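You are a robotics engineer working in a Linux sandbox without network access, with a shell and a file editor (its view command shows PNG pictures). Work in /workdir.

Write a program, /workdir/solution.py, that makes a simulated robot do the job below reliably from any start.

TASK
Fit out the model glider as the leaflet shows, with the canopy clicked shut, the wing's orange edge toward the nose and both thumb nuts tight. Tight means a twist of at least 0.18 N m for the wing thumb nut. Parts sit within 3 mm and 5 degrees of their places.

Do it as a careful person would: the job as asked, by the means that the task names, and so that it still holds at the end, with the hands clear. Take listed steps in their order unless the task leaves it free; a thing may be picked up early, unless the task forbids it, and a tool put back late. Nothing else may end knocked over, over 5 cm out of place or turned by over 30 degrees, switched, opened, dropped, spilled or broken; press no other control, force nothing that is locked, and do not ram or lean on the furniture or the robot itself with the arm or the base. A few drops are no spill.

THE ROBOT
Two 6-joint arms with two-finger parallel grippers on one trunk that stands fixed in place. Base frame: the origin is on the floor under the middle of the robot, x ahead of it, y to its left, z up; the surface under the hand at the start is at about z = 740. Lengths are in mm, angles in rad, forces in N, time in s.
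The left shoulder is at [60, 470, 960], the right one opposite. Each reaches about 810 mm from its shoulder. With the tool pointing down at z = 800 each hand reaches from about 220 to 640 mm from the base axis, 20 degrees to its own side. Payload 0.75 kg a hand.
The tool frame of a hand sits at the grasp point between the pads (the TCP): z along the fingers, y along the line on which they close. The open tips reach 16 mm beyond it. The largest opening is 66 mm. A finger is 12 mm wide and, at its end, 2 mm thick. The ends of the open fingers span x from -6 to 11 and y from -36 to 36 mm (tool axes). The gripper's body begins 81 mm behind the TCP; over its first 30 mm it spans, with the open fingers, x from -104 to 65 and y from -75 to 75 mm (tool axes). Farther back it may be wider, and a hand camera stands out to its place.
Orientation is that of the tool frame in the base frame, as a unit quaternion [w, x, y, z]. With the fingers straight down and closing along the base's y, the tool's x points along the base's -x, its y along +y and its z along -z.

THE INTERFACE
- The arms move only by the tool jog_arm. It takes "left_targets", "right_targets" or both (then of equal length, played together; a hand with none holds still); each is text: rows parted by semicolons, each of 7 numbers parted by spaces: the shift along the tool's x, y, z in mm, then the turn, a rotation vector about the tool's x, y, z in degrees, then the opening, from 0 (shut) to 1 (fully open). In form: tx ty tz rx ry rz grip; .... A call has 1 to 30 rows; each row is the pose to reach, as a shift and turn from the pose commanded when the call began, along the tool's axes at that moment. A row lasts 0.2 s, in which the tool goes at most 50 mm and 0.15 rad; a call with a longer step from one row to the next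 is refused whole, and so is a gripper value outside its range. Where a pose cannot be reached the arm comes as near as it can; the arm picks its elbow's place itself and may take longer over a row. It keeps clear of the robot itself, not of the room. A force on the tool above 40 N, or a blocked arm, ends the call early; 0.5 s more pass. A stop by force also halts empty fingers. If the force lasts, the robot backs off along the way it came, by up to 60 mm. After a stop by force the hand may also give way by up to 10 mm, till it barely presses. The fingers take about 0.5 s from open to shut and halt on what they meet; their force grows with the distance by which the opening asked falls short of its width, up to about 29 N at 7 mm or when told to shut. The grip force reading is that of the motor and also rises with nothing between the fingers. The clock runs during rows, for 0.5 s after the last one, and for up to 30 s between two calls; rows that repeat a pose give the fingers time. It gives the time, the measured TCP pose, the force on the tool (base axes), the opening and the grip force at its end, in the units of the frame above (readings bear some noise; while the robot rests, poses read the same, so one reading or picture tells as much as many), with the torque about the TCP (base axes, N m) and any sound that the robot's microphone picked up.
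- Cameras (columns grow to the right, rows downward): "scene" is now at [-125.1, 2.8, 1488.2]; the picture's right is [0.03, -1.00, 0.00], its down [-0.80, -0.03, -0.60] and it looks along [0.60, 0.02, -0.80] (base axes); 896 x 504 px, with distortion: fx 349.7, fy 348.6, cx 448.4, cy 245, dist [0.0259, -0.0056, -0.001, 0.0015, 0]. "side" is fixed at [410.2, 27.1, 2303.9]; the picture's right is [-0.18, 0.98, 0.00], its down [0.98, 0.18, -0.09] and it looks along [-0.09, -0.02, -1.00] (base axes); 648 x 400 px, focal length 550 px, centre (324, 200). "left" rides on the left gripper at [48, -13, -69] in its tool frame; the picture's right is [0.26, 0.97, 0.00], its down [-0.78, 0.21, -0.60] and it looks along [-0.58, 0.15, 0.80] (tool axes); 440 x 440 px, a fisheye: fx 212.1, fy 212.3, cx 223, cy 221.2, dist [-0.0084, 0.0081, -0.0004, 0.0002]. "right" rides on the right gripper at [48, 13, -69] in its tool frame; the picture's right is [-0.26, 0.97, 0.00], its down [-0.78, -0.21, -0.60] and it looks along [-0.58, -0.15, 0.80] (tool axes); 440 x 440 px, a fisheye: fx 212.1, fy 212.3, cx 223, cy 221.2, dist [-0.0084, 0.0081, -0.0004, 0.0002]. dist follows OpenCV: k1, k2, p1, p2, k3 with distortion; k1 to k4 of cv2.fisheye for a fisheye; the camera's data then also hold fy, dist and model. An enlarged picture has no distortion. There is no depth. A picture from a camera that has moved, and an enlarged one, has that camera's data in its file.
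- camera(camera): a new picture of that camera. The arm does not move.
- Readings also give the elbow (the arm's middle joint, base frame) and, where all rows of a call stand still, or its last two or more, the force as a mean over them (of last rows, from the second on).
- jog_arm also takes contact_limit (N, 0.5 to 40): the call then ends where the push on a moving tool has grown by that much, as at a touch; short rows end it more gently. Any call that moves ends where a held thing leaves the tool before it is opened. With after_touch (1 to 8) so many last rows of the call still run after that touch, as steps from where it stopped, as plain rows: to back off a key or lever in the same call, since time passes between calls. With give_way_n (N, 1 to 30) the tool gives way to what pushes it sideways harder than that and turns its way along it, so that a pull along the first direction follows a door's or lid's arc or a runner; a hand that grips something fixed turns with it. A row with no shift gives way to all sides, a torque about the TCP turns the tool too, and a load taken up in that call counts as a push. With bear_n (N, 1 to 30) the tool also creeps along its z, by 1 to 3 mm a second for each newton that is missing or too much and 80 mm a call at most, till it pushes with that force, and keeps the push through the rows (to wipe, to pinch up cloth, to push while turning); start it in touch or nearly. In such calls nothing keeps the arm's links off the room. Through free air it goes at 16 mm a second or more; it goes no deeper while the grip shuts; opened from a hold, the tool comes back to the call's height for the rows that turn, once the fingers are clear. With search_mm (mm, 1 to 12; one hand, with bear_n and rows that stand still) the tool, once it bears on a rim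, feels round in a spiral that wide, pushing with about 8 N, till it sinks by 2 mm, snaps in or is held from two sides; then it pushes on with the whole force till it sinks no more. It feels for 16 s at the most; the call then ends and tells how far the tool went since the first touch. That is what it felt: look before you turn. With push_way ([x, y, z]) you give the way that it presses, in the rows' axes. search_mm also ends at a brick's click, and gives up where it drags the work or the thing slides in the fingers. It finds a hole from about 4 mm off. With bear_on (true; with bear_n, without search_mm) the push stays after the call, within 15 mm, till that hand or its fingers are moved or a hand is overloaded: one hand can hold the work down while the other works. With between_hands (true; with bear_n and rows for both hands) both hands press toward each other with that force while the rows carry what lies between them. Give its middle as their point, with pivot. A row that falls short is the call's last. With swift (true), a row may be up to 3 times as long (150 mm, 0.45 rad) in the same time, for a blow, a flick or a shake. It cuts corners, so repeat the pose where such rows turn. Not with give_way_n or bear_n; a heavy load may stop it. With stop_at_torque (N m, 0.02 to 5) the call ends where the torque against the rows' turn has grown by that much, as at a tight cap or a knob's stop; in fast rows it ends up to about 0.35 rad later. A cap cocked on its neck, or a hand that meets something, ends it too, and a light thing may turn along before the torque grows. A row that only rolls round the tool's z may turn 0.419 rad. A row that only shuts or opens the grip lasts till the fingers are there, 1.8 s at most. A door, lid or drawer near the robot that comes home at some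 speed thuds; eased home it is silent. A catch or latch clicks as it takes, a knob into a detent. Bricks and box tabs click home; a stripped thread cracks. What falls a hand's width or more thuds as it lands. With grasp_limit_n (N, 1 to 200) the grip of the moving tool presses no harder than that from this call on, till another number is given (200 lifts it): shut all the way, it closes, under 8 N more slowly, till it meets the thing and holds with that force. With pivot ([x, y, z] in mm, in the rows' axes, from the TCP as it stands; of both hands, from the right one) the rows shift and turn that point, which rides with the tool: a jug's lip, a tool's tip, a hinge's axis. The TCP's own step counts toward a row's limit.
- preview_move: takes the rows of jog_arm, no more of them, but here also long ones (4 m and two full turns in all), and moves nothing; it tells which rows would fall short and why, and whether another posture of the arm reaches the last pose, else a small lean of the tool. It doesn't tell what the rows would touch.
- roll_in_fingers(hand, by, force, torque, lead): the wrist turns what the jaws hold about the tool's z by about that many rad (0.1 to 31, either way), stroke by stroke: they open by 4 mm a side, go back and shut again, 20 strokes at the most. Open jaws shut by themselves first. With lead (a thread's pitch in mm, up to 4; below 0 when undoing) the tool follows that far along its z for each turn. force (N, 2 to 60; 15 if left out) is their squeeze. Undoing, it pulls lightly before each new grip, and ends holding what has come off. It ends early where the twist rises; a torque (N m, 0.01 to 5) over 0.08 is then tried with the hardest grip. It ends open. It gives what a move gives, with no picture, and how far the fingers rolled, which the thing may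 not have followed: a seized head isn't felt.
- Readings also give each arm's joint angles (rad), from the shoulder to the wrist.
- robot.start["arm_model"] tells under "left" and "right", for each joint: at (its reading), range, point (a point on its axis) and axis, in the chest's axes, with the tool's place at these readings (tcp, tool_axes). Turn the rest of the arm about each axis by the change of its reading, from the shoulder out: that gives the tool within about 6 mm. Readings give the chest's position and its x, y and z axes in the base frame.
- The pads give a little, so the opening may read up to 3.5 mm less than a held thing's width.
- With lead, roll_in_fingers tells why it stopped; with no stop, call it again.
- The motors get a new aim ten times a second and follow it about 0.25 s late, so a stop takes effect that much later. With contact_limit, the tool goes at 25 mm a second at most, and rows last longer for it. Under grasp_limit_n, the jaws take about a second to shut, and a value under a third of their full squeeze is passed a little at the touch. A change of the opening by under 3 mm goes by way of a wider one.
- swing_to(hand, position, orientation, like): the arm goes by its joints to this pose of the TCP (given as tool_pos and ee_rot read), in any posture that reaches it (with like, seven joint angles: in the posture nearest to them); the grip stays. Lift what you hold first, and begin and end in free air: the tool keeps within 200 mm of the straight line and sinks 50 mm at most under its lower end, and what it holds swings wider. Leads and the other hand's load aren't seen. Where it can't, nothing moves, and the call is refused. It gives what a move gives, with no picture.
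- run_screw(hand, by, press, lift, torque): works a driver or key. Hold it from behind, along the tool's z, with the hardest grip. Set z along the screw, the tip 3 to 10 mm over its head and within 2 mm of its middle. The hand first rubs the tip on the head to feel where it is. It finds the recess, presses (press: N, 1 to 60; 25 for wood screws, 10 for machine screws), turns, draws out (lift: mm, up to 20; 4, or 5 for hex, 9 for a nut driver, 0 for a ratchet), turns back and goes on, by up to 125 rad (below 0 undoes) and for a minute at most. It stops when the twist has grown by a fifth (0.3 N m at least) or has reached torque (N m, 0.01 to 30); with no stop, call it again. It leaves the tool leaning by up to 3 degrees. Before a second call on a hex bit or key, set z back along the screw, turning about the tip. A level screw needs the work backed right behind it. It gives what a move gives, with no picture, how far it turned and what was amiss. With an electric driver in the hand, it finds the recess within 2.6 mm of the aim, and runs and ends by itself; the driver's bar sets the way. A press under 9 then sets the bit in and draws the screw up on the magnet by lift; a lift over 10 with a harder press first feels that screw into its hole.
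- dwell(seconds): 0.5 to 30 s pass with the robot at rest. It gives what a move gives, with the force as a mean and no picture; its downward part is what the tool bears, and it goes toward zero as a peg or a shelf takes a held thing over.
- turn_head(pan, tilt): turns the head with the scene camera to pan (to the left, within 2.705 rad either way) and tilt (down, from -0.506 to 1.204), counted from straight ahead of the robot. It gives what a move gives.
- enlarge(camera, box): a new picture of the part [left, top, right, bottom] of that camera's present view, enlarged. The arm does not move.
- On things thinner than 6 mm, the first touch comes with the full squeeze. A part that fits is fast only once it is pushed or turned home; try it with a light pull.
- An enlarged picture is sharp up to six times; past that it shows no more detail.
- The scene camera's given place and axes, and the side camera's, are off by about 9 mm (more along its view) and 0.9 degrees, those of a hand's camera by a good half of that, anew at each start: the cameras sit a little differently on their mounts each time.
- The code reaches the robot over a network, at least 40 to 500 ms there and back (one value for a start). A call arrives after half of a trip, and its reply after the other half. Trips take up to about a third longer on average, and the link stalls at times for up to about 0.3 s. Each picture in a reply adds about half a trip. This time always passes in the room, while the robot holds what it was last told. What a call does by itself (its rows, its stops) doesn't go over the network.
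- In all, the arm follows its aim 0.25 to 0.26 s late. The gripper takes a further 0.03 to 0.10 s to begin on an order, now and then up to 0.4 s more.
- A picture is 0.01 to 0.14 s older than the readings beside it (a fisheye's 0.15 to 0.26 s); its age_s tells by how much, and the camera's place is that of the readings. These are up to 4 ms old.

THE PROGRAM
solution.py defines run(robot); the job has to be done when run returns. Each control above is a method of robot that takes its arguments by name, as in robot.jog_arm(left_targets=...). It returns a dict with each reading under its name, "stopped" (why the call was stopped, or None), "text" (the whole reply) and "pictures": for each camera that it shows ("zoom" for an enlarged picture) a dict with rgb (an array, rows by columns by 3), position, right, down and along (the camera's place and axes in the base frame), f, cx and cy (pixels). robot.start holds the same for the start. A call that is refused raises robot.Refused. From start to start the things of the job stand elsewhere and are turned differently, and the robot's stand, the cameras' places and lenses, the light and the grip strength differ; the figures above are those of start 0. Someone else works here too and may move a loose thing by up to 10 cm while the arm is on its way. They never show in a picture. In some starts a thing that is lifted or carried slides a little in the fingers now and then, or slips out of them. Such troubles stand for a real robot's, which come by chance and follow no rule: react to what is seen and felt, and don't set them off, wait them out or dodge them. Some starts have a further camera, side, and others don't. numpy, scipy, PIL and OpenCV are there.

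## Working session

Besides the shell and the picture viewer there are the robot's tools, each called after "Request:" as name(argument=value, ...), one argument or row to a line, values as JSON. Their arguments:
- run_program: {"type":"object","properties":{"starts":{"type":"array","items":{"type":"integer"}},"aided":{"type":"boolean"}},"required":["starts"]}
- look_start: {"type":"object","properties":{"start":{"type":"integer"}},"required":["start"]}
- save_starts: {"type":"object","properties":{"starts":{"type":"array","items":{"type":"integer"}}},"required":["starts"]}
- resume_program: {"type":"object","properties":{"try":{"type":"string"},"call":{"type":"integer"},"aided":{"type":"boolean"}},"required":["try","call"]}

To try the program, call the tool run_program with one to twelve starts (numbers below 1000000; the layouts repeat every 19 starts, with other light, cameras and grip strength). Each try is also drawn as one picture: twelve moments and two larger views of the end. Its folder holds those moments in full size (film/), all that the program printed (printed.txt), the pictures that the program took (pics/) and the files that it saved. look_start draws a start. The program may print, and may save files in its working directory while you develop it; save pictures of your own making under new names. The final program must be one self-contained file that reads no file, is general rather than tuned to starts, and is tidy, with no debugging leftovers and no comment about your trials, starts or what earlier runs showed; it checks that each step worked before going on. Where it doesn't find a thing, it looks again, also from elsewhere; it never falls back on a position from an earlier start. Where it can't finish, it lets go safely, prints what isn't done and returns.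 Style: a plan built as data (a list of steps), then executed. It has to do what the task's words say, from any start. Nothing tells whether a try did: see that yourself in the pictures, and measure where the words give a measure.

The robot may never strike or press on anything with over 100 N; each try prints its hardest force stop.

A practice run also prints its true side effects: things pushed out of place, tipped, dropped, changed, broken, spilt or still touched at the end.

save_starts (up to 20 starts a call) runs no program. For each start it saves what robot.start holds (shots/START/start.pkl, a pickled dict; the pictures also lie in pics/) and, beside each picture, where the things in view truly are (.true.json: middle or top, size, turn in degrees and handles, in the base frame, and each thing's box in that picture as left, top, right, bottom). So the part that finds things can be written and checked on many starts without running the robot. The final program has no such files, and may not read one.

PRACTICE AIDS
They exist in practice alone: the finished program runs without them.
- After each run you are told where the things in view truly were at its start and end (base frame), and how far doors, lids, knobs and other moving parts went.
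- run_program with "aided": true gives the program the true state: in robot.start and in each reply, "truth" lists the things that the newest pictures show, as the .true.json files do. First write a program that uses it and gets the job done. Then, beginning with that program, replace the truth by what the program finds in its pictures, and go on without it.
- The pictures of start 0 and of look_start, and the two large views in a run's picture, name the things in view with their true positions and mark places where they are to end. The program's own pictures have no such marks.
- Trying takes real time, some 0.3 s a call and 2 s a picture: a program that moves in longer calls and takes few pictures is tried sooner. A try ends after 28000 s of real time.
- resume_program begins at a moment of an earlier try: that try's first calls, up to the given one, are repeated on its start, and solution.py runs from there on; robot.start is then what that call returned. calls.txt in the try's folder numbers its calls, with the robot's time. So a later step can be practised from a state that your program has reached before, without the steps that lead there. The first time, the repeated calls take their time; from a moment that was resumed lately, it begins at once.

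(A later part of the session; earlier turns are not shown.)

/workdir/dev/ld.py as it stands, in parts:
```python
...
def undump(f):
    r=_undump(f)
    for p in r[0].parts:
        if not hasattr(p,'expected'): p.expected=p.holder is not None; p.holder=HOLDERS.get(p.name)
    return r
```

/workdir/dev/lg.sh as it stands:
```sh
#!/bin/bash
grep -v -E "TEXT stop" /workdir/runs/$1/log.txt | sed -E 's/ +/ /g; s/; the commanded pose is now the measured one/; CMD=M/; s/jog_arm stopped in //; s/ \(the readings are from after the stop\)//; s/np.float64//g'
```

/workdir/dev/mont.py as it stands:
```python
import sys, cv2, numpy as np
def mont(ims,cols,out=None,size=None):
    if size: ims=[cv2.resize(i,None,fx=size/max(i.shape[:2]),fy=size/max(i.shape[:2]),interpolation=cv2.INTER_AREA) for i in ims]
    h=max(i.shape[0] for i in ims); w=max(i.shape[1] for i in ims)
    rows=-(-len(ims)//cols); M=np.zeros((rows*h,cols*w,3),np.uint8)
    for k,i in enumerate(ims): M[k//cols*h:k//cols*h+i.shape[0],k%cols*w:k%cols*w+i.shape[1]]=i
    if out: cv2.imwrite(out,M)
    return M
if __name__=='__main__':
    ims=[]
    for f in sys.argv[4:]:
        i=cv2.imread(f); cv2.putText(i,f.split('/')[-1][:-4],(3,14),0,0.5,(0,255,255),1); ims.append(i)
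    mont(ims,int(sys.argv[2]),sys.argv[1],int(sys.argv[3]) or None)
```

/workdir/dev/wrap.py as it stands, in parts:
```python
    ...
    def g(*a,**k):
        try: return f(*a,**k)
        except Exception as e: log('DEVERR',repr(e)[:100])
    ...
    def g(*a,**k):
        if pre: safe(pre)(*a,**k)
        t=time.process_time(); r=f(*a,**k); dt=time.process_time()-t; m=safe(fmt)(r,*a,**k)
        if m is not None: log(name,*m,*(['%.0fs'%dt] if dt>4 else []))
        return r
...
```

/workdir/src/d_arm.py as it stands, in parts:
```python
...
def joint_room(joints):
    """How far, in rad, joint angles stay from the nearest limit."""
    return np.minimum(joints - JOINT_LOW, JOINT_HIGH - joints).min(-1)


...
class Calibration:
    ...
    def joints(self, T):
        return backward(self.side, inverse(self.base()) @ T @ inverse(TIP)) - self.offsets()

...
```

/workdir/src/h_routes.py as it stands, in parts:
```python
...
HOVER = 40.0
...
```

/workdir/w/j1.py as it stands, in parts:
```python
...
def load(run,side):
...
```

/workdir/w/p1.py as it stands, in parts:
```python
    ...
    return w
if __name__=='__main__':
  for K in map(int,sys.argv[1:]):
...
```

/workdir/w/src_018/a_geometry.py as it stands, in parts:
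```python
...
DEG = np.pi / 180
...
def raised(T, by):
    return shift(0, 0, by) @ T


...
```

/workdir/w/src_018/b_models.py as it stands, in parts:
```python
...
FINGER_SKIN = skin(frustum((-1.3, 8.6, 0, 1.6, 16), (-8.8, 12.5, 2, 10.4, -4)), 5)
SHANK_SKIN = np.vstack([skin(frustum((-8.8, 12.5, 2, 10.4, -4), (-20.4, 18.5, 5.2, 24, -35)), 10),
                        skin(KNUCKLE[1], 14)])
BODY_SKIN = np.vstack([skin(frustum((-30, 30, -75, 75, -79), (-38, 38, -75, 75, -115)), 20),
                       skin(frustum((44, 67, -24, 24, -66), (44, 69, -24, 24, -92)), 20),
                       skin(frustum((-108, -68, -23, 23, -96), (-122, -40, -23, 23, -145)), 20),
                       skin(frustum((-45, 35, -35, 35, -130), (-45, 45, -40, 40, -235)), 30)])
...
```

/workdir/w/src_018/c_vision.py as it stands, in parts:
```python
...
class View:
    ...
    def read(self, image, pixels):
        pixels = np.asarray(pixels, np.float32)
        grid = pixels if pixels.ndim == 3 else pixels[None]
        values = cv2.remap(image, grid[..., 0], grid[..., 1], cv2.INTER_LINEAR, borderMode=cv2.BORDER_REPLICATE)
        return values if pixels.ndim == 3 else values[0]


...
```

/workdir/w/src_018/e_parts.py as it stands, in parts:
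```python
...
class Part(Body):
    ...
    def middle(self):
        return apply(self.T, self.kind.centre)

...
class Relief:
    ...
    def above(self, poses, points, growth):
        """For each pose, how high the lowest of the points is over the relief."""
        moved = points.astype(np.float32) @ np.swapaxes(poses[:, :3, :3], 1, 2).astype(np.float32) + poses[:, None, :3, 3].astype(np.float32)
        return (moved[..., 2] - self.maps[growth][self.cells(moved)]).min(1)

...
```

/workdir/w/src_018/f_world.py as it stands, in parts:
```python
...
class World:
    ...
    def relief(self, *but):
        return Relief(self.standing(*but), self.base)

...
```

```bash
cd /workdir; cat src/e_parts.py; cat src/b_models.py
```

```text
# ---------------------------------------------------------------- parts and the ways to hold them

def spins(count):
    return np.array([turn(Z, 2 * np.pi * k / count) for k in range(count)])


def half_turns(centre):
    return np.array([np.eye(4)] + [shift(centre) @ turn(axis, np.pi) @ shift(-np.array(centre)) for axis in (X, Y, Z)])


Grasp = namedtuple("Grasp", "hand width cost")


def fan(point, across, width, cost=0.0, tips=(0, 0, 0)):
    """Grasps that close along one line of a part, with the fingers coming from every side.

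    The fingertips are off the point by tips, in the hand's axes.
    """
    first = np.cross(across, Z if abs(across[2]) < 0.5 else X)
    ways = [rotation(across * angle) @ first for angle in np.arange(0, 360, 7.5) * DEG]
    return [Grasp(pose(np.c_[np.cross(y, z), y, z], point) @ shift(tips), width, cost) for z in ways for y in (across, -across)]


class Kind:
    """A kind of part: its looks, its symmetries, the sides it can rest on and the ways to grasp it.

    The rests are directions in the part that may point up, each with the cost of setting it down so.
    The mix-ups are moves after which the part looks nearly the same. The leans are further directions
    that may point up when it leans on something.
    """

    def __init__(self, shape, paint, symmetries, rests, grasps, mix_ups=(), leans=()):
        self.shape, self.paint, self.symmetries, self.rests = shape, paint, symmetries, rests
        self.round = len(symmetries) > 12
        self.centre = (shape.corners.min(0) + shape.corners.max(0)) / 2
        self.radius = np.linalg.norm(shape.corners - self.centre, axis=1).max()
        self.girth = min(np.ptp(shape.corners, axis=0).mean() / 2, 25)
        self.grain = min(self.radius, 45) / 14
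        self.leans = [unit(np.array(up, float)) for up in leans]
        self.mix_ups = [shift(self.centre) @ T @ shift(-self.centre) for T in mix_ups]
        self.skin = shape.along_edges(np.arange(len(shape.edge_solid)), 0.0)
        self.skin = self.skin[np.unique((self.skin / 5).round(), axis=0, return_index=True)[1]]
        kept, seen = [], set()
        for grasp in grasps:
            if key(grasp.hand) not in seen and shape.depth_inside(apply(grasp.hand, BODY_SKIN), 5) <= 0:
                kept.append(grasp)
                seen.update(key(T) for T in symmetries @ grasp.hand)
        self.grasps = kept

    def yaws(self, up, step):
        """The headings that differ for the part when it rests with a direction up."""
        return np.arange(0, 6.28 / (self.symmetries[:, :3, :3] @ up @ up > 0.99).sum(), step)

    def resting(self, up, yaw, x, y, floor):
        """The pose in which the part rests on a floor with its middle over a point."""
        T = turn(Z, yaw) @ pose(swing_onto(up, Z)) @ shift(-self.centre)
        return shift(x, y, floor - apply(T, self.shape.corners)[:, 2].min()) @ T

    def nearest(self, T, to):
        """Of the poses that look like T, the one that is turned least from another pose."""
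        if self.round:
            return pose(swing_onto(to[:3, 2], T[:3, 2]) @ to[:3, :3], T[:3, 3])
        alike = T @ self.symmetries
        return alike[np.einsum("nij,ij->n", alike[:, :3, :3], to[:3, :3]).argmax()]

    def oddness(self, T):
        """A handicap for a pose in which the part hardly ever lies."""
        return 0.06 * (self.radius > 40 and self.symmetries[:, 2, 2].min() > 0 and T[2, 2] < 0.7)

    def differ(self, A, B, shift_mm=6.0, turn_deg=20.0):
        """Whether the part looks different at two poses."""
        twist = twist_between(self.nearest(A, B) @ shift(self.centre), B @ shift(self.centre))
        return np.linalg.norm(twist[:3]) > shift_mm or np.linalg.norm(twist[3:]) > turn_deg * DEG


def key(T):
    return tuple((T[:3].ravel() + 1e-4).round(2))


def block_kind(paint, length):
    centre = (0, 0, 12)
    grasps = [g for across, width in ((X, 26), (Y, length), (Z, 24)) for g in fan(centre, across, width, tips=(0, 0, -1))]
    quarters = [turn(axis, 90 * DEG) for axis in (X, Y, Z)] + [turn(unit(X + Y + Z), angle * DEG) for angle in (120, 240)]
    mix_ups = {24: quarters[1:3], 28: quarters, 40: quarters[1:2]}[length]
    symmetries, rests = half_turns(centre), [(Z, 0), (X, 0), (Y, 0)]
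    if length == 24:
        symmetries, rests = np.vstack([symmetries, symmetries @ shift(centre) @ quarters[0] @ shift(0, 0, -12)]), rests[:2]
    return Kind(block(paint, length), paint, symmetries, rests, grasps, mix_ups, [(0, 2, 5), (2, 0, 5), (5, 2, 0), (5, 0, 2)])


ONE = np.eye(4)[None]
KINDS = {
    "ballast": block_kind("gold", 24),
    "battery": block_kind("blue", 40),
    "logger": block_kind("green", 28),
    "canopy": Kind(CANOPY, "black", spins(2), [(Z, 0), (X, 1), (-Z, 1), (Y, 3)],
                   fan((0, 0, 15), X, 40) + fan((0, 18, 15), X, 40, 0.3) + fan((0, 0, 16), Z, 32, 0.5),
                   [turn(Y, angle * DEG) for angle in (90, 180, 270)] + [shift(0, 18, 0), shift(0, -18, 0)], [(0, 1, 7), (1, 0, 3)]),
    "nose": Kind(NOSE, "orange", spins(24), [(Z, 0), (X, 3)], fan((0, 0, 13), X, 32, tips=(0, 0, 2))),
    "tailplane": Kind(TAILPLANE, "white", half_turns((0, 0, 4)), [(Z, 0)],
                      fan((0, 0, 4), Y, 46, tips=(0, 0, 1.5)) + fan((20, 0, 4), Y, 46, 0.4, tips=(0, 0, 1.5))),
    "fin": Kind(FIN, "orange", ONE, [(Z, 1), (X, 0), (-X, 0)],
                fan((0, 0, 6), X, 13) + fan((0, -8, 40), X, 6.5, 1.5) + fan((0, 0, 7), Y, 46, 1)),
    "wing": Kind(WING, "orange", ONE, [(Z, 0), (-Z, 9)],
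                 [g for x in (0, -20, 20, -40, 40) for g in fan((x, 0, 4.5), Y, 56, (x / 35) ** 2, tips=(0, 0, 1.5))]),
    "nut": Kind(NUT, "red", spins(24), [(Z, 0), (-Z, 0), (X, 1.5)], fan((0, 0, 10), X, 25.5, tips=(0, 0, 1)), [turn(X, np.pi)], [X + Z, X - Z]),
    "sensor": Kind(SENSOR, "steel", spins(6), [(Z, 1.5), (Y, 0)],
                   fan((0, 0, 14), Y, 17, tips=(0, 0, 1)) + fan((0, 0, 15), X, 19.5, 2, tips=(0, 0, 2))
                   + fan((0, 0, 18), Z, 36, 2, tips=(0, 0, 3)) + [g for across in (X, Y) for g in fan((0, 0, 26), across, 16.3, 3, tips=(0, 0, 1.5))],
                   leans=[(0, 3, 1), (0, 3, -1), (3, 0, 1), (3, 0, -1)]),
}


# Where the kit's holders keep a part. These are the first places to look at.
HOLDERS = {"wing": shift(-100, 0, 10) @ turn(Z, 90 * DEG), "tailplane": shift(40, -270, 10),
           "fin": shift(75, -370, 0), "nose": shift(90, 322, 34) @ turn(X, -90 * DEG)}


class Part(Body):
    """One part of the kit. Its pose is None as long as it hasn't been found."""

    def __init__(self, name, T=None):
        self.name, self.kind = name, KINDS[name]
        super().__init__(self.kind.shape, T)
        self.seat = None
        self.holder = HOLDERS.get(name)
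        self.expected = name in HOLDERS
        self.last_seen = np.array([0, -330 if name in ("nut", "sensor") else 330, 0.0]) if self.holder is None else self.holder[:3, 3]

    def middle(self):
        return apply(self.T, self.kind.centre)

    def in_holder(self):
        return self.holder is not None and not self.kind.differ(self.T, self.holder)

    def lose(self, near):
        self.T, self.seat, self.last_seen = None, None, near * (1, 1, 0)


# A seat is a part's pose on the fuselage. The part slides home along its own z, over the depth. It is let go
# when it has the rest to go, or else pushed on by the overrun. The spot is where fingertips can press it
# home, in the part's frame. The props are places along the fuselage where the other hand can hold it down meanwhile.
Seat = namedtuple("Seat", "name T depth rest overrun spot props", defaults=(0, 2, None, ()))


# ---------------------------------------------------------------- clearance

def surroundings(x, y):
    """The height to keep above at places round the board."""
    behind = x - BOARD_HALF[0]
    zones = [
        # The leaflet stands behind the board, between other people's things.
        ((behind > 70) & (np.abs(y - 28) < 270), np.minimum(1.5 * behind - 85, 270)),
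        (behind > np.where(y < 0, 110, 175), 75),
        # Higher benches with tall things on them flank the table.
        ((y < -545) | (y > 745), 112),
        ((y < -635) | (y < -562) & (np.abs(x + 140) < 45), 285)]
    return np.max([np.where(zone, top, -BOARD_THICKNESS) for zone, top in zones], axis=0)


class Relief:
    """The height of everything that a hand must stay above, as maps over the kit frame."""
    CELL = 2.0
    CORNER = np.array([-560, -800])
    SIZE = np.array([500, 800])
    GROWTH = (1, 2, 6)

    def __init__(self, bodies, base):
        x, y = np.meshgrid(*[c + self.CELL * (np.arange(n) + 0.5) for c, n in zip(self.CORNER, self.SIZE)], indexing="ij")
        height = surroundings(x, y).astype(np.float32)
        ahead, left = np.moveaxis(apply(inverse(base), np.stack([x, y, 0 * x], -1))[..., :2], -1, 0)
        from_shoulder = np.hypot(ahead - SHOULDER["left"][0], np.abs(left) - SHOULDER["left"][1])
        for region, top in ((ahead < 172, 835), (from_shoulder < 105, 850), (from_shoulder < 80, 1010)):
            height[region] = np.maximum(height[region], top + base[2, 3])
        for body in bodies:
            for solid in body.shape.solids:
                rows, columns = self.cells(apply(body.T, solid.corners))
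                patch = slice(rows.min(), rows.max() + 1), slice(columns.min(), columns.max() + 1)
                height[patch] = np.maximum(height[patch], solid.top(body.T, x[patch], y[patch]))
        self.maps = [cv2.dilate(height, cv2.getStructuringElement(cv2.MORPH_ELLIPSE, (2 * n + 1,) * 2)) for n in self.GROWTH]

    def cells(self, points):
        cells = np.clip(((points[..., :2] - self.CORNER) / self.CELL).astype(int), 0, self.SIZE - 1)
        return cells[..., 0], cells[..., 1]

    def above(self, poses, points, growth):
        """For each pose, how high the lowest of the points is over the relief."""
        moved = points.astype(np.float32) @ np.swapaxes(poses[:, :3, :3], 1, 2).astype(np.float32) + poses[:, None, :3, 3].astype(np.float32)
        return (moved[..., 2] - self.maps[growth][self.cells(moved)]).min(1)

    def clearance(self, poses, gap):
        """Room under a hand whose fingers move between the given openings, beyond what it needs."""
        def both(points):
            return np.vstack([(points + (0, g / 2, 0)) * (1, side, 1) for g in np.ravel(gap) for side in (-1, 1)])
        return np.minimum.reduce([self.above(poses, both(FINGER_SKIN), 0),
                                  self.above(poses, both(SHANK_SKIN), 1) - 1,
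                                  self.above(poses, BODY_SKIN, 2) - 4])
# ---------------------------------------------------------------- the kit and the hands

COLOURS = dict(wood=(200, 160, 100), table=(150, 143, 136), white=(220, 215, 205), grey=(70, 70, 70),
               mat=(48, 47, 46), black=(35, 33, 32), hole=(25, 22, 20), finger=(22, 20, 18), orange=(205, 90, 30),
               red=(170, 35, 30), blue=(55, 85, 160), green=(50, 120, 65), gold=(200, 165, 75), steel=(128, 124, 116))
FISHEYE_FIELD = 1.06
TABLE_HEIGHT = 740
BOARD_HALF = np.array([135, 430])
BOARD_THICKNESS = 12

TABLE = Shape(("table", box(-222, 500, -535, 740, -40, -BOARD_THICKNESS - 0.02)),
              ("mat", box(-195, 163, -200, 177, -20, -BOARD_THICKNESS - 0.01)))
BOARD = Shape(
    ("wood", box(-135, 135, -429.5, 429.5, -BOARD_THICKNESS, 0, 1.5)),
    *[("black", box(-128, -72, y - 5, y + 5, 0, 10, 1)) for y in (-110, 110)],
    *[("black", box(x - 5, x + 5, -295, -245, 0, 10, 1)) for x in (0, 80)],
    ("grey", box(-110, -70, -410, -310, 0, 10)),
    *[("hole", disc((-90, y, 10), 5.1)) for y in (-390, -330)],
    ("black", box(75, 105, 310, 322, 0, 50, 1.5)),
    ("steel", lathe([(322, 5.5), (344, 5.5)], (90, 0, 34), Y, 12)))

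# The platform that the robot stands on, in the base frame.
PLATFORM = Shape(("grey", box(-400, 174, -600, 600, TABLE_HEIGHT, 835)))

DECK = 75
AXIS = 57.7


def below_deck(corners):
    return np.minimum(corners, (np.inf, np.inf, DECK - 0.3))


FUSELAGE = Shape(
    ("grey", box(-45, 45, -70, 110, 0, 14, 1.5)),
    ("black", box(-6, 6, -5, 50, 14, 40, 1)),
    ("white", below_deck(lathe([(-30, 23.8), (153.5, 23.8), (172, 16.1)], (0, 0, AXIS), Y, 32))),
    ("white", below_deck(np.vstack([lathe([(-30, 23)], (0, 0, AXIS), Y), lathe([(-84, 10)], (0, 0, 63), Y)]))),
    ("white", np.vstack([lathe([(-84, 10)], (0, 0, 63), Y), lathe([(-180, 8)], (0, 0, 64), Y)])),
    ("steel", lathe([(172, 6), (195, 6), (196, 5)], (0, 0, AXIS), Y)),
    ("white", box(-21.5, 21.5, 30, 152, DECK - 8, DECK - 0.2)),
    *[("white", box(x, x + 3, 41, 148, DECK - 0.2, 82.8)) for x in (-16.5, 13.5)],
    *[("white", box(-13.5, 13.5, y, y + 3, DECK - 0.2, 82.8)) for y in (41, 73, 117, 145)],
    ("white", box(-46, 46, -34, 24, 69, DECK, 1.5)),
    *[("steel", lathe([(DECK, 3), (98, 3), (99, 2)], (x, -5, 0), sides=12)) for x in (-30, 30)],
    ("white", box(-14, 14, -178, -128, 68, DECK, 1.5)),
    *[("steel", lathe([(DECK, 2.5), (94, 2.5), (95, 1.5)], (0, y, 0), sides=12)) for y in (-165, -141)])

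WING = Shape(
    ("white", slab(rounded([(-60, -28.2), (60, -28.2), (180, -12.3), (180, 28), (-180, 28), (-180, -12.3)],
                           [0, 0, 11.6, 18.8, 18.8, 11.6]), 0, 9, 2.9, 2.9)),
    ("orange", box(-157.5, 157.5, 19, 28.3, -0.3, 9.3, 2)),
    *[("orange", box(x, x + 24, -15, 21, 8, 9.2)) for x in (-132, 108)],
    *[("hole", disc((x, 0, 9), 3.3)) for x in (-30, 30)],
    *[("hole", disc((x, 8, 9), 4.2)) for x in (-152, 152)])
TAILPLANE = Shape(
    ("white", slab(rounded(rectangle(-65, 65, -23, 23), 11.6), 0, 8, 2.4, 2.4)),
    *[("hole", disc((0, y, z), 2.6)) for y in (-12, 12) for z in (0.25, 8)])
FIN = Shape(
    ("orange", box(-6.4, 6.4, -23, 23, 0, 13.5)),
    ("orange", slab(rounded([(-23, 12.5), (23, 12.5), (-6, 75), (-30, 75)], [0, 0, 3.6, 3.6]),
                    -3.2, 3.2, 1.5, 1.5)[:, [2, 0, 1]]))
NOSE = Shape(
    ("orange", lathe([(0, 16.1), (16.4, 16.1), (26, 15.3), (36, 12.9), (45, 8.6), (51.4, 2.8)], sides=24)),
    ("hole", disc((0, 0, 0.25), 6.3)))
CANOPY = Shape(("black", slab(rounded(rectangle(-20, 20, -57, 57), 8.5), 0, 32, 0, 7)))
NUT = Shape(
    ("red", lathe([(5, 12.9), (15, 12.9)], sides=24)),
    ("red", lathe([(0, 7), (5, 7)], sides=12)),
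    *[("hole", disc((0, 0, z), 3.2)) for z in (0.25, 15)])
SENSOR = Shape(
    ("steel", lathe([(0, 3), (1, 4), (8, 4)], sides=12)),
    ("steel", lathe([(8, 9.8), (20, 9.8)], sides=6)),
    ("steel", lathe([(20, 8), (29, 8), (30, 7)], sides=16)),
    ("green", lathe([(22, 8.15), (27.5, 8.15)], sides=16)),
    ("brass", lathe([(30, 3), (36, 3)], sides=12)))


def block(material, length):
    return Shape((material, box(-13, 13, -length / 2, length / 2, 0, 24)), fillet=1.1)


# A hand's pose is that of the point midway between its fingertips, with the tool's axes.
TIP = shift(3.6, 0, 15)


def frustum(near, far):
    """Corners between two cross-sections of a finger, each as (x0, x1, y0, y1, z) in the tool frame."""
    return np.array([(x, y, s[4]) for s in (near, far) for x in s[:2] for y in s[2:4]]) - TIP[:3, 3]


FINGER = frustum((-1.3, 8.6, 0, 1.6, 16), (-20.4, 18.5, 5.2, 24, -35))
KNUCKLE = frustum((-20.5, 18.6, 5.1, 24.1, -34), (-30, 32, 6, 29, -48)), frustum((-30, 32, 6, 29, -48), (-27, 27, 7, 29, -81))
PALM = Shape(("finger", frustum((-40, -30, -130, 130, -57), (-40, -30, -130, 130, -130))))


def finger_pair(gap, *solids):
    return Shape(*[("finger", (corners + (0, gap / 2, 0)) * (1, side, 1)) for corners in solids for side in (-1, 1)])


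def skin(corners, spacing):
    """Points on the surface of a solid with eight corners that are ordered like those of a frustum."""
    c = np.reshape(corners, (2, 2, 2, 3))
    counts = [int(np.linalg.norm(np.diff(c, axis=k), axis=-1).max() / spacing) + 2 for k in range(3)]
    grid = np.stack(np.meshgrid(*[np.linspace(0, 1, n) for n in counts], indexing="ij"), -1).reshape(-1, 3)
    a, b, d = (np.c_[1 - t, t] for t in grid[((grid == 0) | (grid == 1)).any(1)].T)
    return np.einsum("ni,nj,nk,ijkc->nc", a, b, d, c)


FINGER_SKIN = skin(frustum((-1.3, 8.6, 0, 1.6, 16), (-8.8, 12.5, 2, 10.4, -4)), 5)
SHANK_SKIN = np.vstack([skin(frustum((-8.8, 12.5, 2, 10.4, -4), (-20.4, 18.5, 5.2, 24, -35)), 10),
                        skin(KNUCKLE[1], 14)])
BODY_SKIN = np.vstack([skin(frustum((-30, 30, -75, 75, -79), (-38, 38, -75, 75, -115)), 20),
                       skin(frustum((44, 67, -24, 24, -66), (44, 69, -24, 24, -92)), 20),
                       skin(frustum((-108, -68, -23, 23, -96), (-122, -40, -23, 23, -145)), 20),
                       skin(frustum((-45, 35, -35, 35, -130), (-45, 45, -40, 40, -235)), 30)])
BACKDROP = Shape(("table", box(-900, 900, -900, 900, 150, 160)))
```

```bash
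cd /workdir; ls runs/019_start91/ck | head -60; ls runs/019_start91/film; ls runs/019_start91/pics | head -30; cat dev/ld.py; cat w/u2.py
```

```text
0014_rec_canopy.jpg
0015_rec_battery.jpg
0016_rec_ballast.jpg
0016_rec_logger.jpg
0020_rec_nut.jpg
0021_rec_nut.jpg
0022_rec_sensor.jpg
look0005.pkl
look0010.pkl
look0013.pkl
look0019.pkl
look0024.pkl
look0026.pkl
look0028.pkl
look0030.pkl
look0032.pkl
look0035.pkl
look0037.pkl
look0039.pkl
look0041.pkl
look0043.pkl
look0050.pkl
look0056.pkl
look0062.pkl
rec_ballast0016.pkl
rec_battery0015.pkl
rec_canopy0014.pkl
rec_logger0016.pkl
rec_nut0020.pkl
rec_nut0021.pkl
rec_sensor0022.pkl
seen0005.pkl
seen0010.pkl
seen0013.pkl
seen0019.pkl
seen0024.pkl
seen0026.pkl
seen0028.pkl
seen0030.pkl
seen0032.pkl
seen0035.pkl
seen0037.pkl
seen0039.pkl
seen0041.pkl
seen0043.pkl
seen0050.pkl
seen0056.pkl
seen0062.pkl
step0000.pkl
step0010.pkl
step0043.pkl
00_0s.png
01_12s.png
02_17s.png
03_28s.png
04_39s.png
05_45s.png
06_58s.png
07_64s.png
08_76s.png
09_87s.png
10_95s.png
11_104s.png
000_left.json
000_left.png
000_right.json
000_right.png
000_scene.json
000_scene.png
000_side.json
000_side.png
004_left.json
004_left.png
006_left.json
006_left.png
010_right.json
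010_right.png
013_right.json
013_right.png
017_left.json
017_left.png
018_zoom.json
018_zoom.png
019_zoom.json
019_zoom.png
021_zoom.json
021_zoom.png
025_right.json
025_right.png
026_zoom.json
026_zoom.png
027_zoom.json
027_zoom.png
# offline: src + harness in one namespace
import sys,glob,os
sys.path.insert(0,'/workdir/dev')
for f in sorted(glob.glob('/workdir/src/*.py'))+['/workdir/dev/harness.py']: exec(compile(open(f).read(),f,'exec'))
from mont import mont
def log(*a): print(*[round(x,2) if isinstance(x,float) else x for x in a])
def pic(f):
    d=json.load(open(f[:-4]+'.json')); d['rgb']=cv2.imread(f)[...,::-1].copy(); return d
def replay_zoom(d,view):
    zs=[f for f in sorted(glob.glob(d+'/pics/*_zoom.json')) if np.linalg.norm(np.array(json.load(open(f))['position'])-view.given[:3,3])<.45]
    zs=[f[:-5]+'.png' for f in zs]
    def zoom(world,hand,v,point,span):
        c=View(pic(zs.pop(0) if len(zs)>1 else zs[0])); c.T,c.masks=v.T@inverse(v.given)@c.given,v.masks; World.lastzoom=c; return c
    World.zoom=zoom; return len(zs)
_undump=undump
def undump(f):
    r=_undump(f)
    for p in r[0].parts:
        if not hasattr(p,'expected'): p.expected=p.holder is not None; p.holder=HOLDERS.get(p.name)
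    return r
exec(open('/workdir/dev/ld.py').read())
import re
for d in sorted(glob.glob('runs/018_start*'))+sorted(glob.glob('runs/017_start*'))[:0]:
    L=open(d+'/log.txt').read()
    for title,seats in (('bring the far wing',(NUT_SEATS[0],SENSOR_SEATS[0])),('put the far wingtip',SENSOR_SEATS)):
        m=re.search(r'\[(\d+) \d+\] ===== '+title,L)
        if not m: continue
        w,_=undump(d+'/ck/step%04d.pkl'%int(m[1])); t=time.time()
        g=handiest_place(w,seats); s=''
        if g is not w.fuselage.T:
            h,gr,leg=plan_slide(w,g); s=f'{h.side} {gr[:3,3]} {gr[:3,2]} leg {tw(shift(10,0,0),leg)[[0,1,5]]}'
            s+=' clear '+str([(p.name,round(pick_cost(w,p,w.relief(p)),1),round(pick_cost(w,p,relief_with(w,glider_at(w,g),p)),1)) for p in w.parts if not p.seat]).replace('np.float64','')
        print(d[-2:],int(d[-2:])%19,title[-8:],'here',tw(shift(10,0,0),w.fuselage.T)[[0,1,5]].round(),'%.1f'%reach_cost(w,w.fuselage.T,seats),'->',tw(shift(10,0,0),g)[[0,1,5]].round(),'%.1f'%reach_cost(w,g,seats),s,'%.0fs'%(time.time()-t),flush=True)
```

View /workdir/runs/019_start91/film.png

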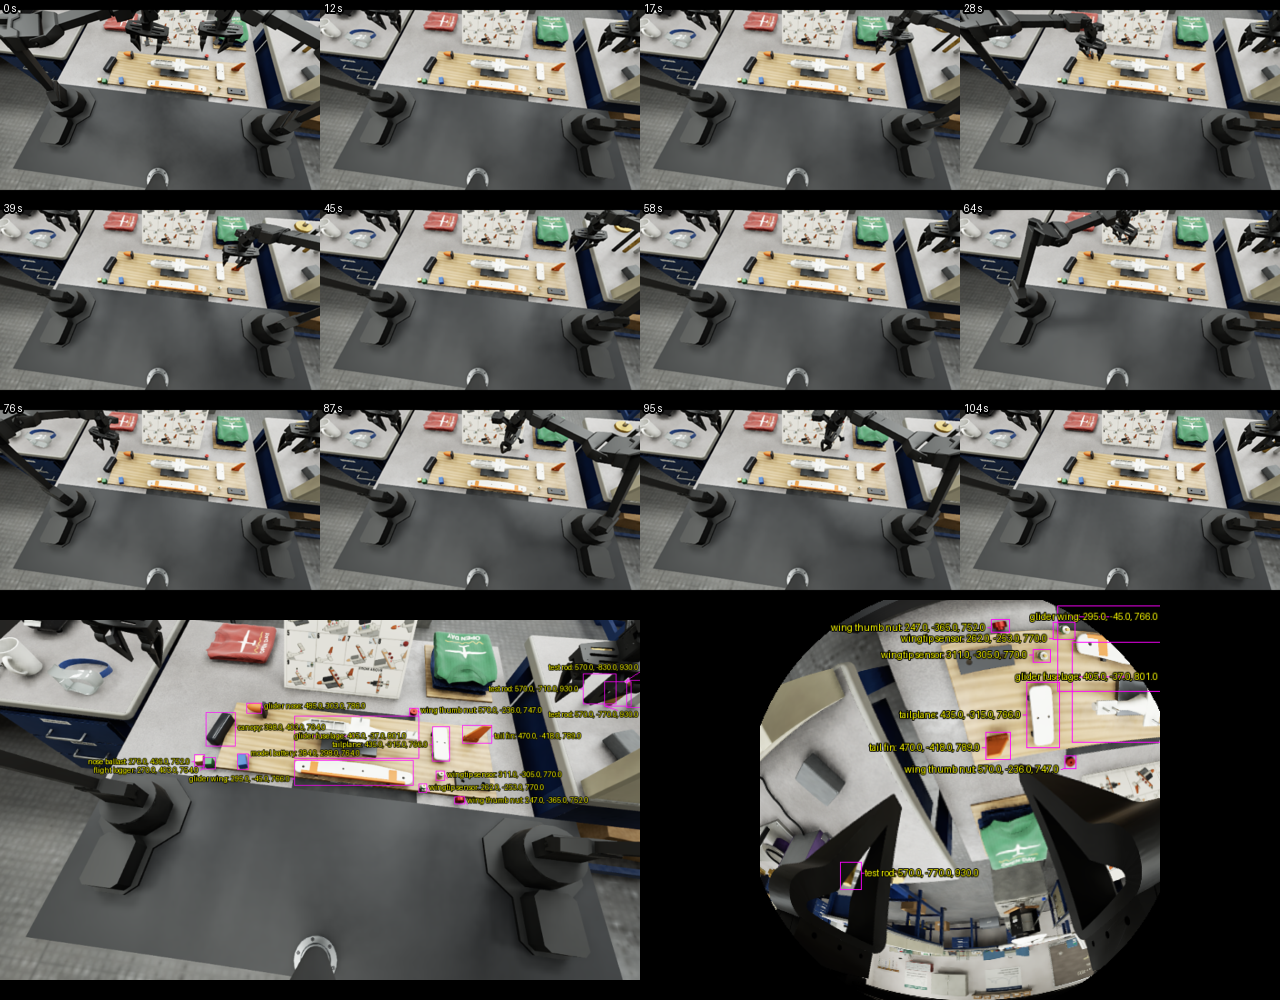

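```bash
cd /workdir; cat > w/v1.py <<'E'
exec(open('/workdir/dev/ld.py').read())
def why(w,p):
    rel=w.relief(p); k=p.kind
    for h in w.hands.values():
        hands=(p.T@(k.symmetries@np.array([g.hand for g in k.grasps])[:,None])).reshape(-1,4,4)
        widths=np.repeat([g.width for g in k.grasps],len(k.symmetries))
        ok=(hands[:,2,2]<-0.3)&(np.abs(hands[:,2,1])<np.sin(27*DEG))
        hands,widths=hands[ok],widths[ok]
        J=h.calibration.joints(hands); room=joint_room(J); room2=joint_room(h.calibration.joints(raised(hands,HOVER)))+.06
        cl=np.array([[rel.above(T[None],np.vstack([(P+(0,g/2,0))*(1,s,1) for g in (wd,wd+10) for s in(-1,1)]),gr)[0]-m for P,gr,m in((FINGER_SKIN,0,0),(SHANK_SKIN,1,1))]+[rel.above(T[None],BODY_SKIN,2)[0]-4] for T,wd in zip(hands,widths)])
        score=np.minimum(np.minimum(room,room2)*50,cl.min(1))
        print(h.side,len(hands))
        for i in np.argsort(-score)[:8]: print('  z',hands[i,:3,2].round(2),'y',hands[i,:3,1].round(2),'w',widths[i],'room %.2f %.2f'%(room[i],room2[i]),'J',J[i].round(2),'cl',cl[i].round(1))
if __name__=='__main__':
    w,_=undump(sys.argv[1])
    for p in w.parts:
        if p.name==sys.argv[2] and not p.seat: print(p.name,p.middle().round(1),p.T[:3,:3].round(2)); why(w,p)
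    print([(p.name,p.middle().round()) for p in w.parts if p.T is not None])
E
python3 w/v1.py runs/019_start91/ck/step0043.pkl ballast; cp runs/019_start91/ck/0016_rec_ballast.jpg w/m.jpg; dev/lg.sh 019_start90 | grep -n -E "=====|TROUBLE|plan_route|FOUND|handiest|slide" | cut -c1-200 | tail -50
```

```text
ballast [-119.7  480.8   -0. ] [[-0.23 -0.97  0.  ]
 [ 0.97 -0.23 -0.  ]
 [ 0.    0.    1.  ]]
left 76
  z [-0.03  0.13 -0.99] y [ 0.97  0.23 -0.  ] w 24 room 0.01 0.09 J [ 0.27  0.21  2.54 -0.22  0.48 -0.75] cl [11.3  1.2 57.7]
  z [-0.03  0.13 -0.99] y [-0.97 -0.23  0.  ] w 24 room 0.00 0.07 J [ 0.24  0.2   2.55 -0.23  0.48  2.37] cl [11.3  9.1 56. ]
  z [-0.06  0.25 -0.97] y [-0.97 -0.23  0.  ] w 24 room 0.05 0.12 J [ 0.34  0.25  2.5  -0.37  0.59  2.59] cl [10.7 -0.  52.9]
  z [-0.06  0.25 -0.97] y [ 0.97  0.23 -0.  ] w 24 room 0.06 0.13 J [ 0.36  0.26  2.49 -0.36  0.6  -0.53] cl [ 0.1 -0.9 50.8]
  z [-0.  0. -1.] y [ 0.97  0.23 -0.  ] w 24 room -0.03 0.04 J [ 0.16  0.18  2.58  0.04  0.4  -1.1 ] cl [12.  10.7 64.5]
  z [-0.09  0.37 -0.92] y [-0.97 -0.23  0.  ] w 24 room 0.11 0.17 J [ 0.43  0.31  2.44 -0.45  0.72  2.74] cl [-0.9 -2.  45.4]
  z [-0.  0. -1.] y [-0.97 -0.23  0.  ] w 24 room -0.04 0.04 J [0.13 0.18 2.59 0.04 0.39 2.01] cl [12.  26.2 62. ]
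  z [ 0.14 -0.59 -0.79] y [ 0.97  0.23 -0.  ] w 24 room -0.06 -0.02 J [-0.46  0.37  2.61  1.19  0.73 -2.81] cl [ 8.9 21.4 34.5]
right 76
  z [-0.  0. -1.] y [ 0.97  0.23 -0.  ] w 24 room -0.11 -0.03 J [1.32 1.26 0.41 0.02 1.52 2.66] cl [12.  10.7 64.5]
  z [-0.  0. -1.] y [-0.97 -0.23  0.  ] w 24 room -0.11 -0.03 J [ 1.32  1.26  0.41  0.02  1.52 -0.48] cl [12.  26.2 62. ]
  z [-0.03  0.13 -0.99] y [-0.97 -0.23  0.  ] w 24 room -0.12 -0.03 J [ 1.31  1.27  0.41  0.08  1.4  -0.5 ] cl [11.3  9.1 56. ]
  z [ 0.03 -0.13 -0.99] y [ 0.97  0.23 -0.  ] w 24 room -0.12 -0.03 J [ 1.33  1.27  0.41 -0.04  1.63  2.68] cl [11.3 28.6 71.1]
  z [-0.03  0.13 -0.99] y [ 0.97  0.23 -0.  ] w 24 room -0.12 -0.03 J [1.3  1.27 0.41 0.08 1.4  2.64] cl [11.3  1.2 57.7]
  z [ 0.03 -0.13 -0.99] y [-0.97 -0.23  0.  ] w 24 room -0.12 -0.03 J [ 1.34  1.27  0.41 -0.04  1.63 -0.46] cl [11.3 29.2 66.5]
  z [-0.06  0.25 -0.97] y [-0.97 -0.23  0.  ] w 24 room -0.12 -0.03 J [ 1.29  1.27  0.41  0.15  1.28 -0.54] cl [10.7 -0.  52.9]
  z [ 0.06 -0.25 -0.97] y [ 0.97  0.23 -0.  ] w 24 room -0.12 -0.03 J [ 1.34  1.27  0.41 -0.1   1.75  2.68] cl [10.7 28.  70.8]
[('ballast', array([-120.,  481.,   -0.])), ('battery', array([-112.,  343.,   12.])), ('logger', array([-126.,  448.,    2.])), ('canopy', array([  3., 448.,  11.])), ('nose', array([ 90., 347.,  34.])), ('tailplane', array([  40., -271.,   14.])), ('fin', array([  75., -374.,   38.])), ('wing', array([-100.,   -1.,   14.])), ('nut', array([ 176., -190.,   -4.])), ('nut', array([-148., -320.,    1.])), ('sensor', array([ -84., -260.,   18.]))]
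1:[0 0] ===== find the kit
6:[10 16] ===== see where the parts lie
20:[28 47] FOUND ballast tilt 0 [-0.5 0.1 -7.2] tilt 6
21:[28 47] FOUND battery tilt 0 [-0.3 0.4 0] tilt 0
22:[28 47] FOUND logger tilt 0 [0 0.4 0] tilt 0
23:[28 47] FOUND sensor tilt 0 [0.4 0 0] tilt 0
24:[28 47] FOUND sensor tilt 0 [0.1 0 0] tilt 0
25:[28 47] FOUND canopy tilt 9 [2.4 3.9 -3.9] tilt 7
26:[28 47] FOUND nut tilt 0 [-0.8 -0.2 0.4] tilt 0
27:[28 47] FOUND nut tilt 43 [-0.8 0.2 -2.5] tilt 44
28:[28 47] ===== put the ballast in its pocket
29:[28 47] plan_route ballast 0.66 left z [-.02 .00 -1.00] w 26 stage None
61:[64 92] ===== put the battery in its pocket
62:[64 92] plan_route battery 0.57 left z [-.13 -.01 -.99] w 26 stage None
124:[124 196] ===== put the logger in its pocket
125:[124 196] plan_route logger 1.19 left z [.01 .26 -.97] w 26 stage None
166:[169 254] ===== click the canopy shut
167:[169 254] plan_route canopy 0.17 left z [.17 .06 -.98] w 40 stage None
200:[206 308] ===== push the nose onto its peg
201:[206 308] plan_route nose 0.15 left z [.00 .00 -1.00] w 32 stage None
243:[255 374] ===== see that the canopy is still shut
244:[255 374] ===== make room for tail and wing
245:[255 374] ===== put the tailplane on its pins
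246:[255 374] plan_route tailplane 0.32 right z [-.00 .00 -1.00] w 46 stage None
290:[305 446] ===== push the fin on
291:[305 446] plan_route fin 0.45 right z [.00 -.00 -1.00] w 13 stage None
332:[350 513] ===== put the wing on its studs
333:[350 513] plan_route wing 1.33 right z [-.00 .50 -.87] w 56 stage None
364:[383 568] ===== bring the far wing within reach
365:[383 568] handiest_place False [-20.4 -150.8 0 0 0 -11.9]
366:[383 568] plan_slide [-20.4 -150.8 0 0 0 -11.9] left [0 120 54.7] [-.00 -.61 -.79] leg [-17.5 -131.8 0 0 0 -10.5]
376:[400 614] slide_glider [12.6 21.2 0 0 0 2.2]
377:[400 614] ===== put the far thumb nut on
378:[400 614] plan_route nut None
379:[400 614] plan_route nut 0.11 right z [.12 -.05 -.99] w 25.5 stage None
414:[436 668] ===== tighten the far thumb nut
517:[552 939] ===== put the near thumb nut on
518:[552 939] plan_route nut None
519:[552 939] TROUBLE Trouble('no hand can bring the nut to its place')
523:[559 947] handiest_place True [-7 -124.5 0 -0.1 0 -9]
524:[559 947] plan_route nut None
525:[559 947] TROUBLE Trouble('no hand can bring the nut to its place')
529:[565 954] handiest_place True [-6.9 -124.3 0 -0.1 0 -9]
530:[565 954] plan_route nut None
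531:[565 954] TROUBLE Trouble('no hand can bring the nut to its place')
535:[571 962] plan_slide [-0.4 -0.8 0 0 0 0.1] left [0 120 54.7] [-.00 -.71 -.71] leg [-0.4 -0.8 0 0 0 0.1]
548:[590 1004] slide_glider [-14.5 -9 0 0 0 -1.4]
```

```bash
cd /workdir; python3 w/v1.py runs/019_start90/ck/step0552.pkl nut; python3 - <<'E'
import pickle
s=pickle.load(open('shots/0/start.pkl','rb'))
for k,v in s['arm_model']['left'].items(): print(k,v)
E
grep -l "" runs/*/log.txt | while read f; do n=$(echo $f | sed 's/.*start\([0-9]*\).*/\1/'); if [ $((n%19)) -eq 14 -o $((n%19)) -eq 15 ]; then echo $f $((n%19)); grep -E "plan_route (nut|ballast)|FOUND (nut|ballast)" $f | cut -c1-150| head; fi; done
```

```text
nut [-147.8 -386.8   -4.5] [[ 0.57 -0.66 -0.49]
 [ 0.45  0.75 -0.49]
 [ 0.69  0.06  0.72]]
left 232
  z [ 0.04  0.11 -0.99] y [-0.66  0.75  0.06] w 25.5 room -0.12 -0.05 J [ 1.25  1.27  0.39 -0.04  1.57  2.02] cl [-5.7 11.6 75.4]
  z [ 0.08 -0.1  -0.99] y [ 0.79 -0.61  0.12] w 25.5 room -0.12 -0.05 J [ 1.25  1.27  0.39 -0.01  1.36 -0.93] cl [-3.3 15.7 61.8]
  z [-0.06  0.03 -1.  ] y [-0.66  0.75  0.06] w 25.5 room -0.12 -0.05 J [1.22 1.27 0.39 0.08 1.52 1.99] cl [-5.9 12.3 18.6]
  z [-0.06  0.03 -1.  ] y [ 0.66 -0.75 -0.06] w 25.5 room -0.12 -0.05 J [ 1.23  1.27  0.39  0.08  1.52 -1.15] cl [-5.9 12.4 60.2]
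  z [ 0.08 -0.1  -0.99] y [-0.79  0.61 -0.12] w 25.5 room -0.12 -0.05 J [ 1.25  1.27  0.39 -0.01  1.36  2.21] cl [-3.3 15.6 16.9]
  z [ 0.04  0.11 -0.99] y [ 0.66 -0.75 -0.06] w 25.5 room -0.12 -0.05 J [ 1.26  1.27  0.39 -0.04  1.57 -1.12] cl [-5.7 11.8 65.6]
  z [ 0.16  0.01 -0.99] y [-0.79  0.61 -0.12] w 25.5 room -0.12 -0.05 J [ 1.27  1.27  0.39 -0.12  1.43  2.25] cl [-2.7 16.5 75. ]
  z [ 0.16  0.01 -0.99] y [ 0.79 -0.61  0.12] w 25.5 room -0.12 -0.05 J [ 1.28  1.27  0.39 -0.12  1.43 -0.88] cl [-2.7 16.2 69.3]
right 232
  z [ 0.23 -0.19 -0.95] y [-0.86  0.42 -0.29] w 25.5 room 0.09 0.23 J [ 0.49  0.33  2.39 -0.75  0.44  0.11] cl [-1.2 16.3 69.6]
  z [ 0.43 -0.13 -0.89] y [-0.87  0.21 -0.45] w 25.5 room 0.00 0.06 J [ 0.53  0.31  2.55 -1.69  0.36  0.87] cl [-1.2 11.6 54.4]
  z [ 0.43 -0.13 -0.89] y [ 0.87 -0.21  0.45] w 25.5 room -0.01 0.04 J [ 0.51  0.31  2.56 -1.74  0.36 -2.24] cl [-1.2 11.7 54.6]
  z [ 0.39 -0.25 -0.88] y [-0.87  0.21 -0.45] w 25.5 room 0.08 0.14 J [ 0.6   0.35  2.47 -1.31  0.49  0.57] cl [-1.8 10.  49.5]
  z [ 0.17 -0.31 -0.94] y [-0.86  0.42 -0.29] w 25.5 room 0.25 0.31 J [ 0.54  0.38  2.3  -0.67  0.61  0.08] cl [-1.8 14.5 -1.5]
  z [ 0.39 -0.25 -0.88] y [ 0.87 -0.21  0.45] w 25.5 room 0.06 0.12 J [ 0.59  0.34  2.49 -1.34  0.48 -2.55] cl [-1.8 10.5 50.5]
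  z [ 0.35 -0.37 -0.86] y [-0.87  0.21 -0.45] w 25.5 room 0.17 0.22 J [ 0.66  0.41  2.38 -1.09  0.63  0.42] cl [-2.3  8.1 43.3]
  z [ 0.35 -0.37 -0.86] y [ 0.87 -0.21  0.45] w 25.5 room 0.14 0.09 J [ 0.65  0.39  2.41 -1.11  0.62 -2.71] cl [-2.3  9.  45.1]
[('ballast', array([22.,  8., 87.])), ('battery', array([ 17., -28.,  87.])), ('logger', array([ 11., -66.,  87.])), ('canopy', array([ 16., -30.,  91.])), ('nose', array([31., 72., 58.])), ('tailplane', array([ -19., -275.,   79.])), ('fin', array([ -20., -278.,  121.])), ('wing', array([   2., -128.,   80.])), ('nut', array([-148., -387.,   -5.])), ('nut', array([  32., -133.,   92.])), ('sensor', array([ -74., -467.,    6.])), ('sensor', array([ 170., -271.,    6.]))]
at [0.87738, 0.1412, 0.0, 1.42401, 0.00017, 1.59855, 0.87424]
range [[-3.05433, 3.05433], [-1.81514, 1.22173], [0.0, 0.0], [0.03491, 3.10669], [-3.05433, 3.05433], [-1.8326, 2.19911], [-3.05433, 3.05433]]
point [[60.0, 470.0, -48.0], [60.0, 470.0, 0.0], [60.0, 470.0, 0.0], [124.7, 392.2, 288.6], [252.5, 238.4, 289.7], [316.4, 161.4, 290.3], [314.9, 163.2, 185.6]]
axis [[0.0, 0.0, -1.0], [0.7691, 0.6391, 0.0], [0.0, 0.0, 0.0], [0.7691, 0.6391, 0.0], [-0.6391, 0.7691, -0.0055], [0.7691, 0.6391, -0.0002], [0.0144, -0.017, 0.9998]]
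slides [False, False, False, False, False, False, False]
tcp [313.6, 164.8, 90.6]
tool_axes [[-0.9999, 0.0023, 0.0136], [0.0025, 0.9999, 0.017], [-0.0136, 0.017, -0.9998]]
runs/011_start14/log.txt 14
runs/013_start14/log.txt 14
[37 62] plan_route nut 4.22 right z [.13 -.02 -.99] w 25.5 stage [-50 -200 0]
[37 62] plan_route nut 1.42 right z [-.50 -.00 -.87] w 25.5 stage None
[40 68] plan_route nut 3.54 right z [-.07 .60 -.79] w 25.5 stage None
[40 68] plan_route nut 2.39 right z [.17 -.16 -.97] w 25.5 stage None
runs/014_start52/log.txt 14
[88 138] plan_route nut 3.5 right z [-.07 .60 -.79] w 25.5 stage None
[88 138] plan_route nut 1.34 right z [-.50 -.00 -.87] w 25.5 stage None
[91 146] plan_route nut 3.55 right z [-.07 .60 -.79] w 25.5 stage None
[91 146] plan_route nut 1.91 right z [.08 -.11 -.99] w 25.5 stage None
[490 829] plan_route nut 3.58 right z [-.07 .60 -.79] w 25.5 stage None
runs/014_start53/log.txt 15
runs/017_start14/log.txt 14
runs/018_start71/log.txt 14
[29 49] FOUND ballast tilt 0 [-0.3 0.7 1.1] tilt 90
[29 49] FOUND nut tilt 0 [0 0.1 0.5] tilt 0
[29 49] FOUND nut tilt 43 [-0.8 -0.2 -0.6] tilt 44
[29 49] plan_route ballast 3.34 left z [.05 -.71 -.71] w 24 stage None
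[33 57] plan_route ballast 0.36 left z [.00 -.00 -1.00] w 24 stage None
[364 511] plan_route nut 2.91 right z [.23 -.20 -.95] w 25.5 stage None
[364 511] plan_route nut 0.05 right z [.10 .08 -.99] w 25.5 stage None
[507 815] plan_route nut 2.9 right z [.23 -.20 -.95] w 25.5 stage None
runs/019_start90/log.txt 14
[28 47] FOUND ballast tilt 0 [-0.5 0.1 -7.2] tilt 6
[28 47] FOUND nut tilt 0 [-0.8 -0.2 0.4] tilt 0
[28 47] FOUND nut tilt 43 [-0.8 0.2 -2.5] tilt 44
[28 47] plan_route ballast 0.66 left z [-.02 .00 -1.00] w 26 stage None
[400 614] plan_route nut None
[400 614] plan_route nut 0.11 right z [.12 -.05 -.99] w 25.5 stage None
[552 939] plan_route nut None
[559 947] plan_route nut None
[565 954] plan_route nut None
runs/019_start91/log.txt 15
[43 72] FOUND ballast tilt 0 [-0.7 -0.2 0] tilt 0
[43 72] FOUND nut tilt 0 [0.6 0.6 0.5] tilt 0
[43 72] FOUND nut tilt 90 [-0.3 0.4 0.9] tilt 90
[43 72] plan_route ballast None
[50 84] plan_route ballast None
[56 92] plan_route ballast None
```

```bash
cd /workdir; ls runs/019_start90/ck | grep -E "rec_nut|con_"; dev/lg.sh 019_start85 | grep -n -E "=====|TROUBLE|plan_route|handiest|slide|move_glider" | cut -c1-200 | tail -70
```

```text
0023_rec_nut.jpg
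0028_rec_nut.jpg
0032_con_ballast.jpg
0067_con_battery.jpg
0127_con_logger.jpg
0173_con_canopy.jpg
0209_con_nose.jpg
0258_con_tailplane.jpg
0308_con_fin.jpg
0353_con_wing.jpg
0403_con_nut.jpg
rec_nut0023.pkl
rec_nut0028.pkl
1:[0 0] ===== find the kit
6:[10 19] ===== see where the parts lie
27:[27 51] ===== put the ballast in its pocket
28:[27 51] plan_route ballast 2.71 left z [-.17 -.66 -.73] w 24 stage None
32:[31 60] plan_route ballast 0.3 left z [.00 .00 -1.00] w 24 stage None
71:[70 111] ===== put the battery in its pocket
72:[70 111] plan_route battery 0.35 left z [-.00 .00 -1.00] w 26 stage None
105:[104 162] ===== put the logger in its pocket
106:[104 162] plan_route logger 0.56 left z [-.04 .12 -.99] w 26 stage None
144:[143 226] ===== click the canopy shut
145:[143 226] plan_route canopy 0.04 left z [.05 .01 -1.00] w 40 stage None
206:[215 335] TROUBLE Trouble("the canopy isn't in its place")
210:[221 342] plan_route canopy 0.07 left z [-.01 -.14 -.99] w 40 stage None 5s
236:[254 395] plan_route canopy 0.06 left z [.00 -.13 -.99] w 40 stage None
271:[288 443] ===== push the nose onto its peg
272:[288 443] plan_route nose 0.24 left z [-.00 -.00 -1.00] w 32 stage None
317:[340 525] ===== see that the canopy is still shut
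318:[340 525] ===== make room for tail and wing
319:[340 525] ===== put the tailplane on its pins
320:[340 525] plan_route tailplane 0.49 right z [.13 -.00 -.99] w 46 stage None
363:[390 604] ===== push the fin on
364:[390 604] plan_route fin 0.74 right z [-.00 .13 -.99] w 13 stage None
403:[435 674] ===== put the wing on its studs
404:[435 674] plan_route wing 3.74 left z [-.00 .13 -.99] w 56 stage None
439:[472 734] ===== bring the far wing within reach
440:[472 734] handiest_place False [-20.6 -150.7 0 0 0 -23.9]
441:[472 734] plan_route sensor 0.0 right z [.00 -.00 -1.00] w 17 stage None
457:[494 778] plan_route sensor 0.0 right z [-.00 -.00 -1.00] w 17 stage None
476:[518 816] plan_slide [-20.6 -150.7 0 0 0 -23.9] left [0 120 54.7] [-.00 -.50 -.87] leg [-10.3 -94.9 0 0 0 -15.5]
481:[526 838] move_glider [6.5 -72.8 0 0 0 -13.3] [-16.8 16.5 5.3] [7.1 0 3.1]
483:[528 845] move_glider [-6.4 -92.4 0 0 0 -15.3] [-14.9 16.6 3.1] [7.1 0 3.1]
487:[535 859] TROUBLE Trouble('no hand can slide the glider')
491:[541 865] handiest_place False [-20.6 -150.7 0 0 0 -23.9]
492:[541 865] TROUBLE Trouble('no hand can slide the glider')
496:[547 874] handiest_place False [-20.6 -150.7 0 0 0 -23.9]
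497:[547 874] TROUBLE Trouble('no hand can slide the glider')
501:[553 882] ===== put the far thumb nut on
502:[553 882] plan_route nut 0.46 right z [-.10 -.37 -.92] w 25.5 stage None
503:[553 882] plan_route nut 0.46 right z [.03 -.38 -.92] w 25.5 stage None
533:[586 924] ===== tighten the far thumb nut
785:[822 1352] ===== put the near thumb nut on
786:[822 1352] plan_route nut 0.18 right z [-.09 .09 -.99] w 25.5 stage None
820:[857 1408] ===== tighten the near thumb nut
1024:[1052 1803] ===== bring the wingtips within reach
1025:[1052 1803] handiest_place True [-29 -102.9 0 -0.1 0 -21.1]
1026:[1052 1803] ===== put the far wingtip sensor in
1027:[1052 1803] plan_route sensor 2.25 right z [-.00 .50 -.87] w 17 stage None
1028:[1052 1803] plan_route sensor 2.25 right z [-.00 .50 -.87] w 17 stage None
1077:[1104 1884] ===== put the near wingtip sensor in
1078:[1104 1884] plan_route sensor 0.49 right z [.00 .00 -1.00] w 17 stage None
1183:[1206 2074] ===== put the glider back where it stood
1184:[1206 2074] TROUBLE Trouble('no hand can slide the glider')
1188:[1213 2085] TROUBLE Trouble('no hand can slide the glider')
1192:[1219 2091] TROUBLE Trouble('no hand can slide the glider')
1196:[1225 2097] TROUBLE Trouble('no hand can slide the glider')
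```

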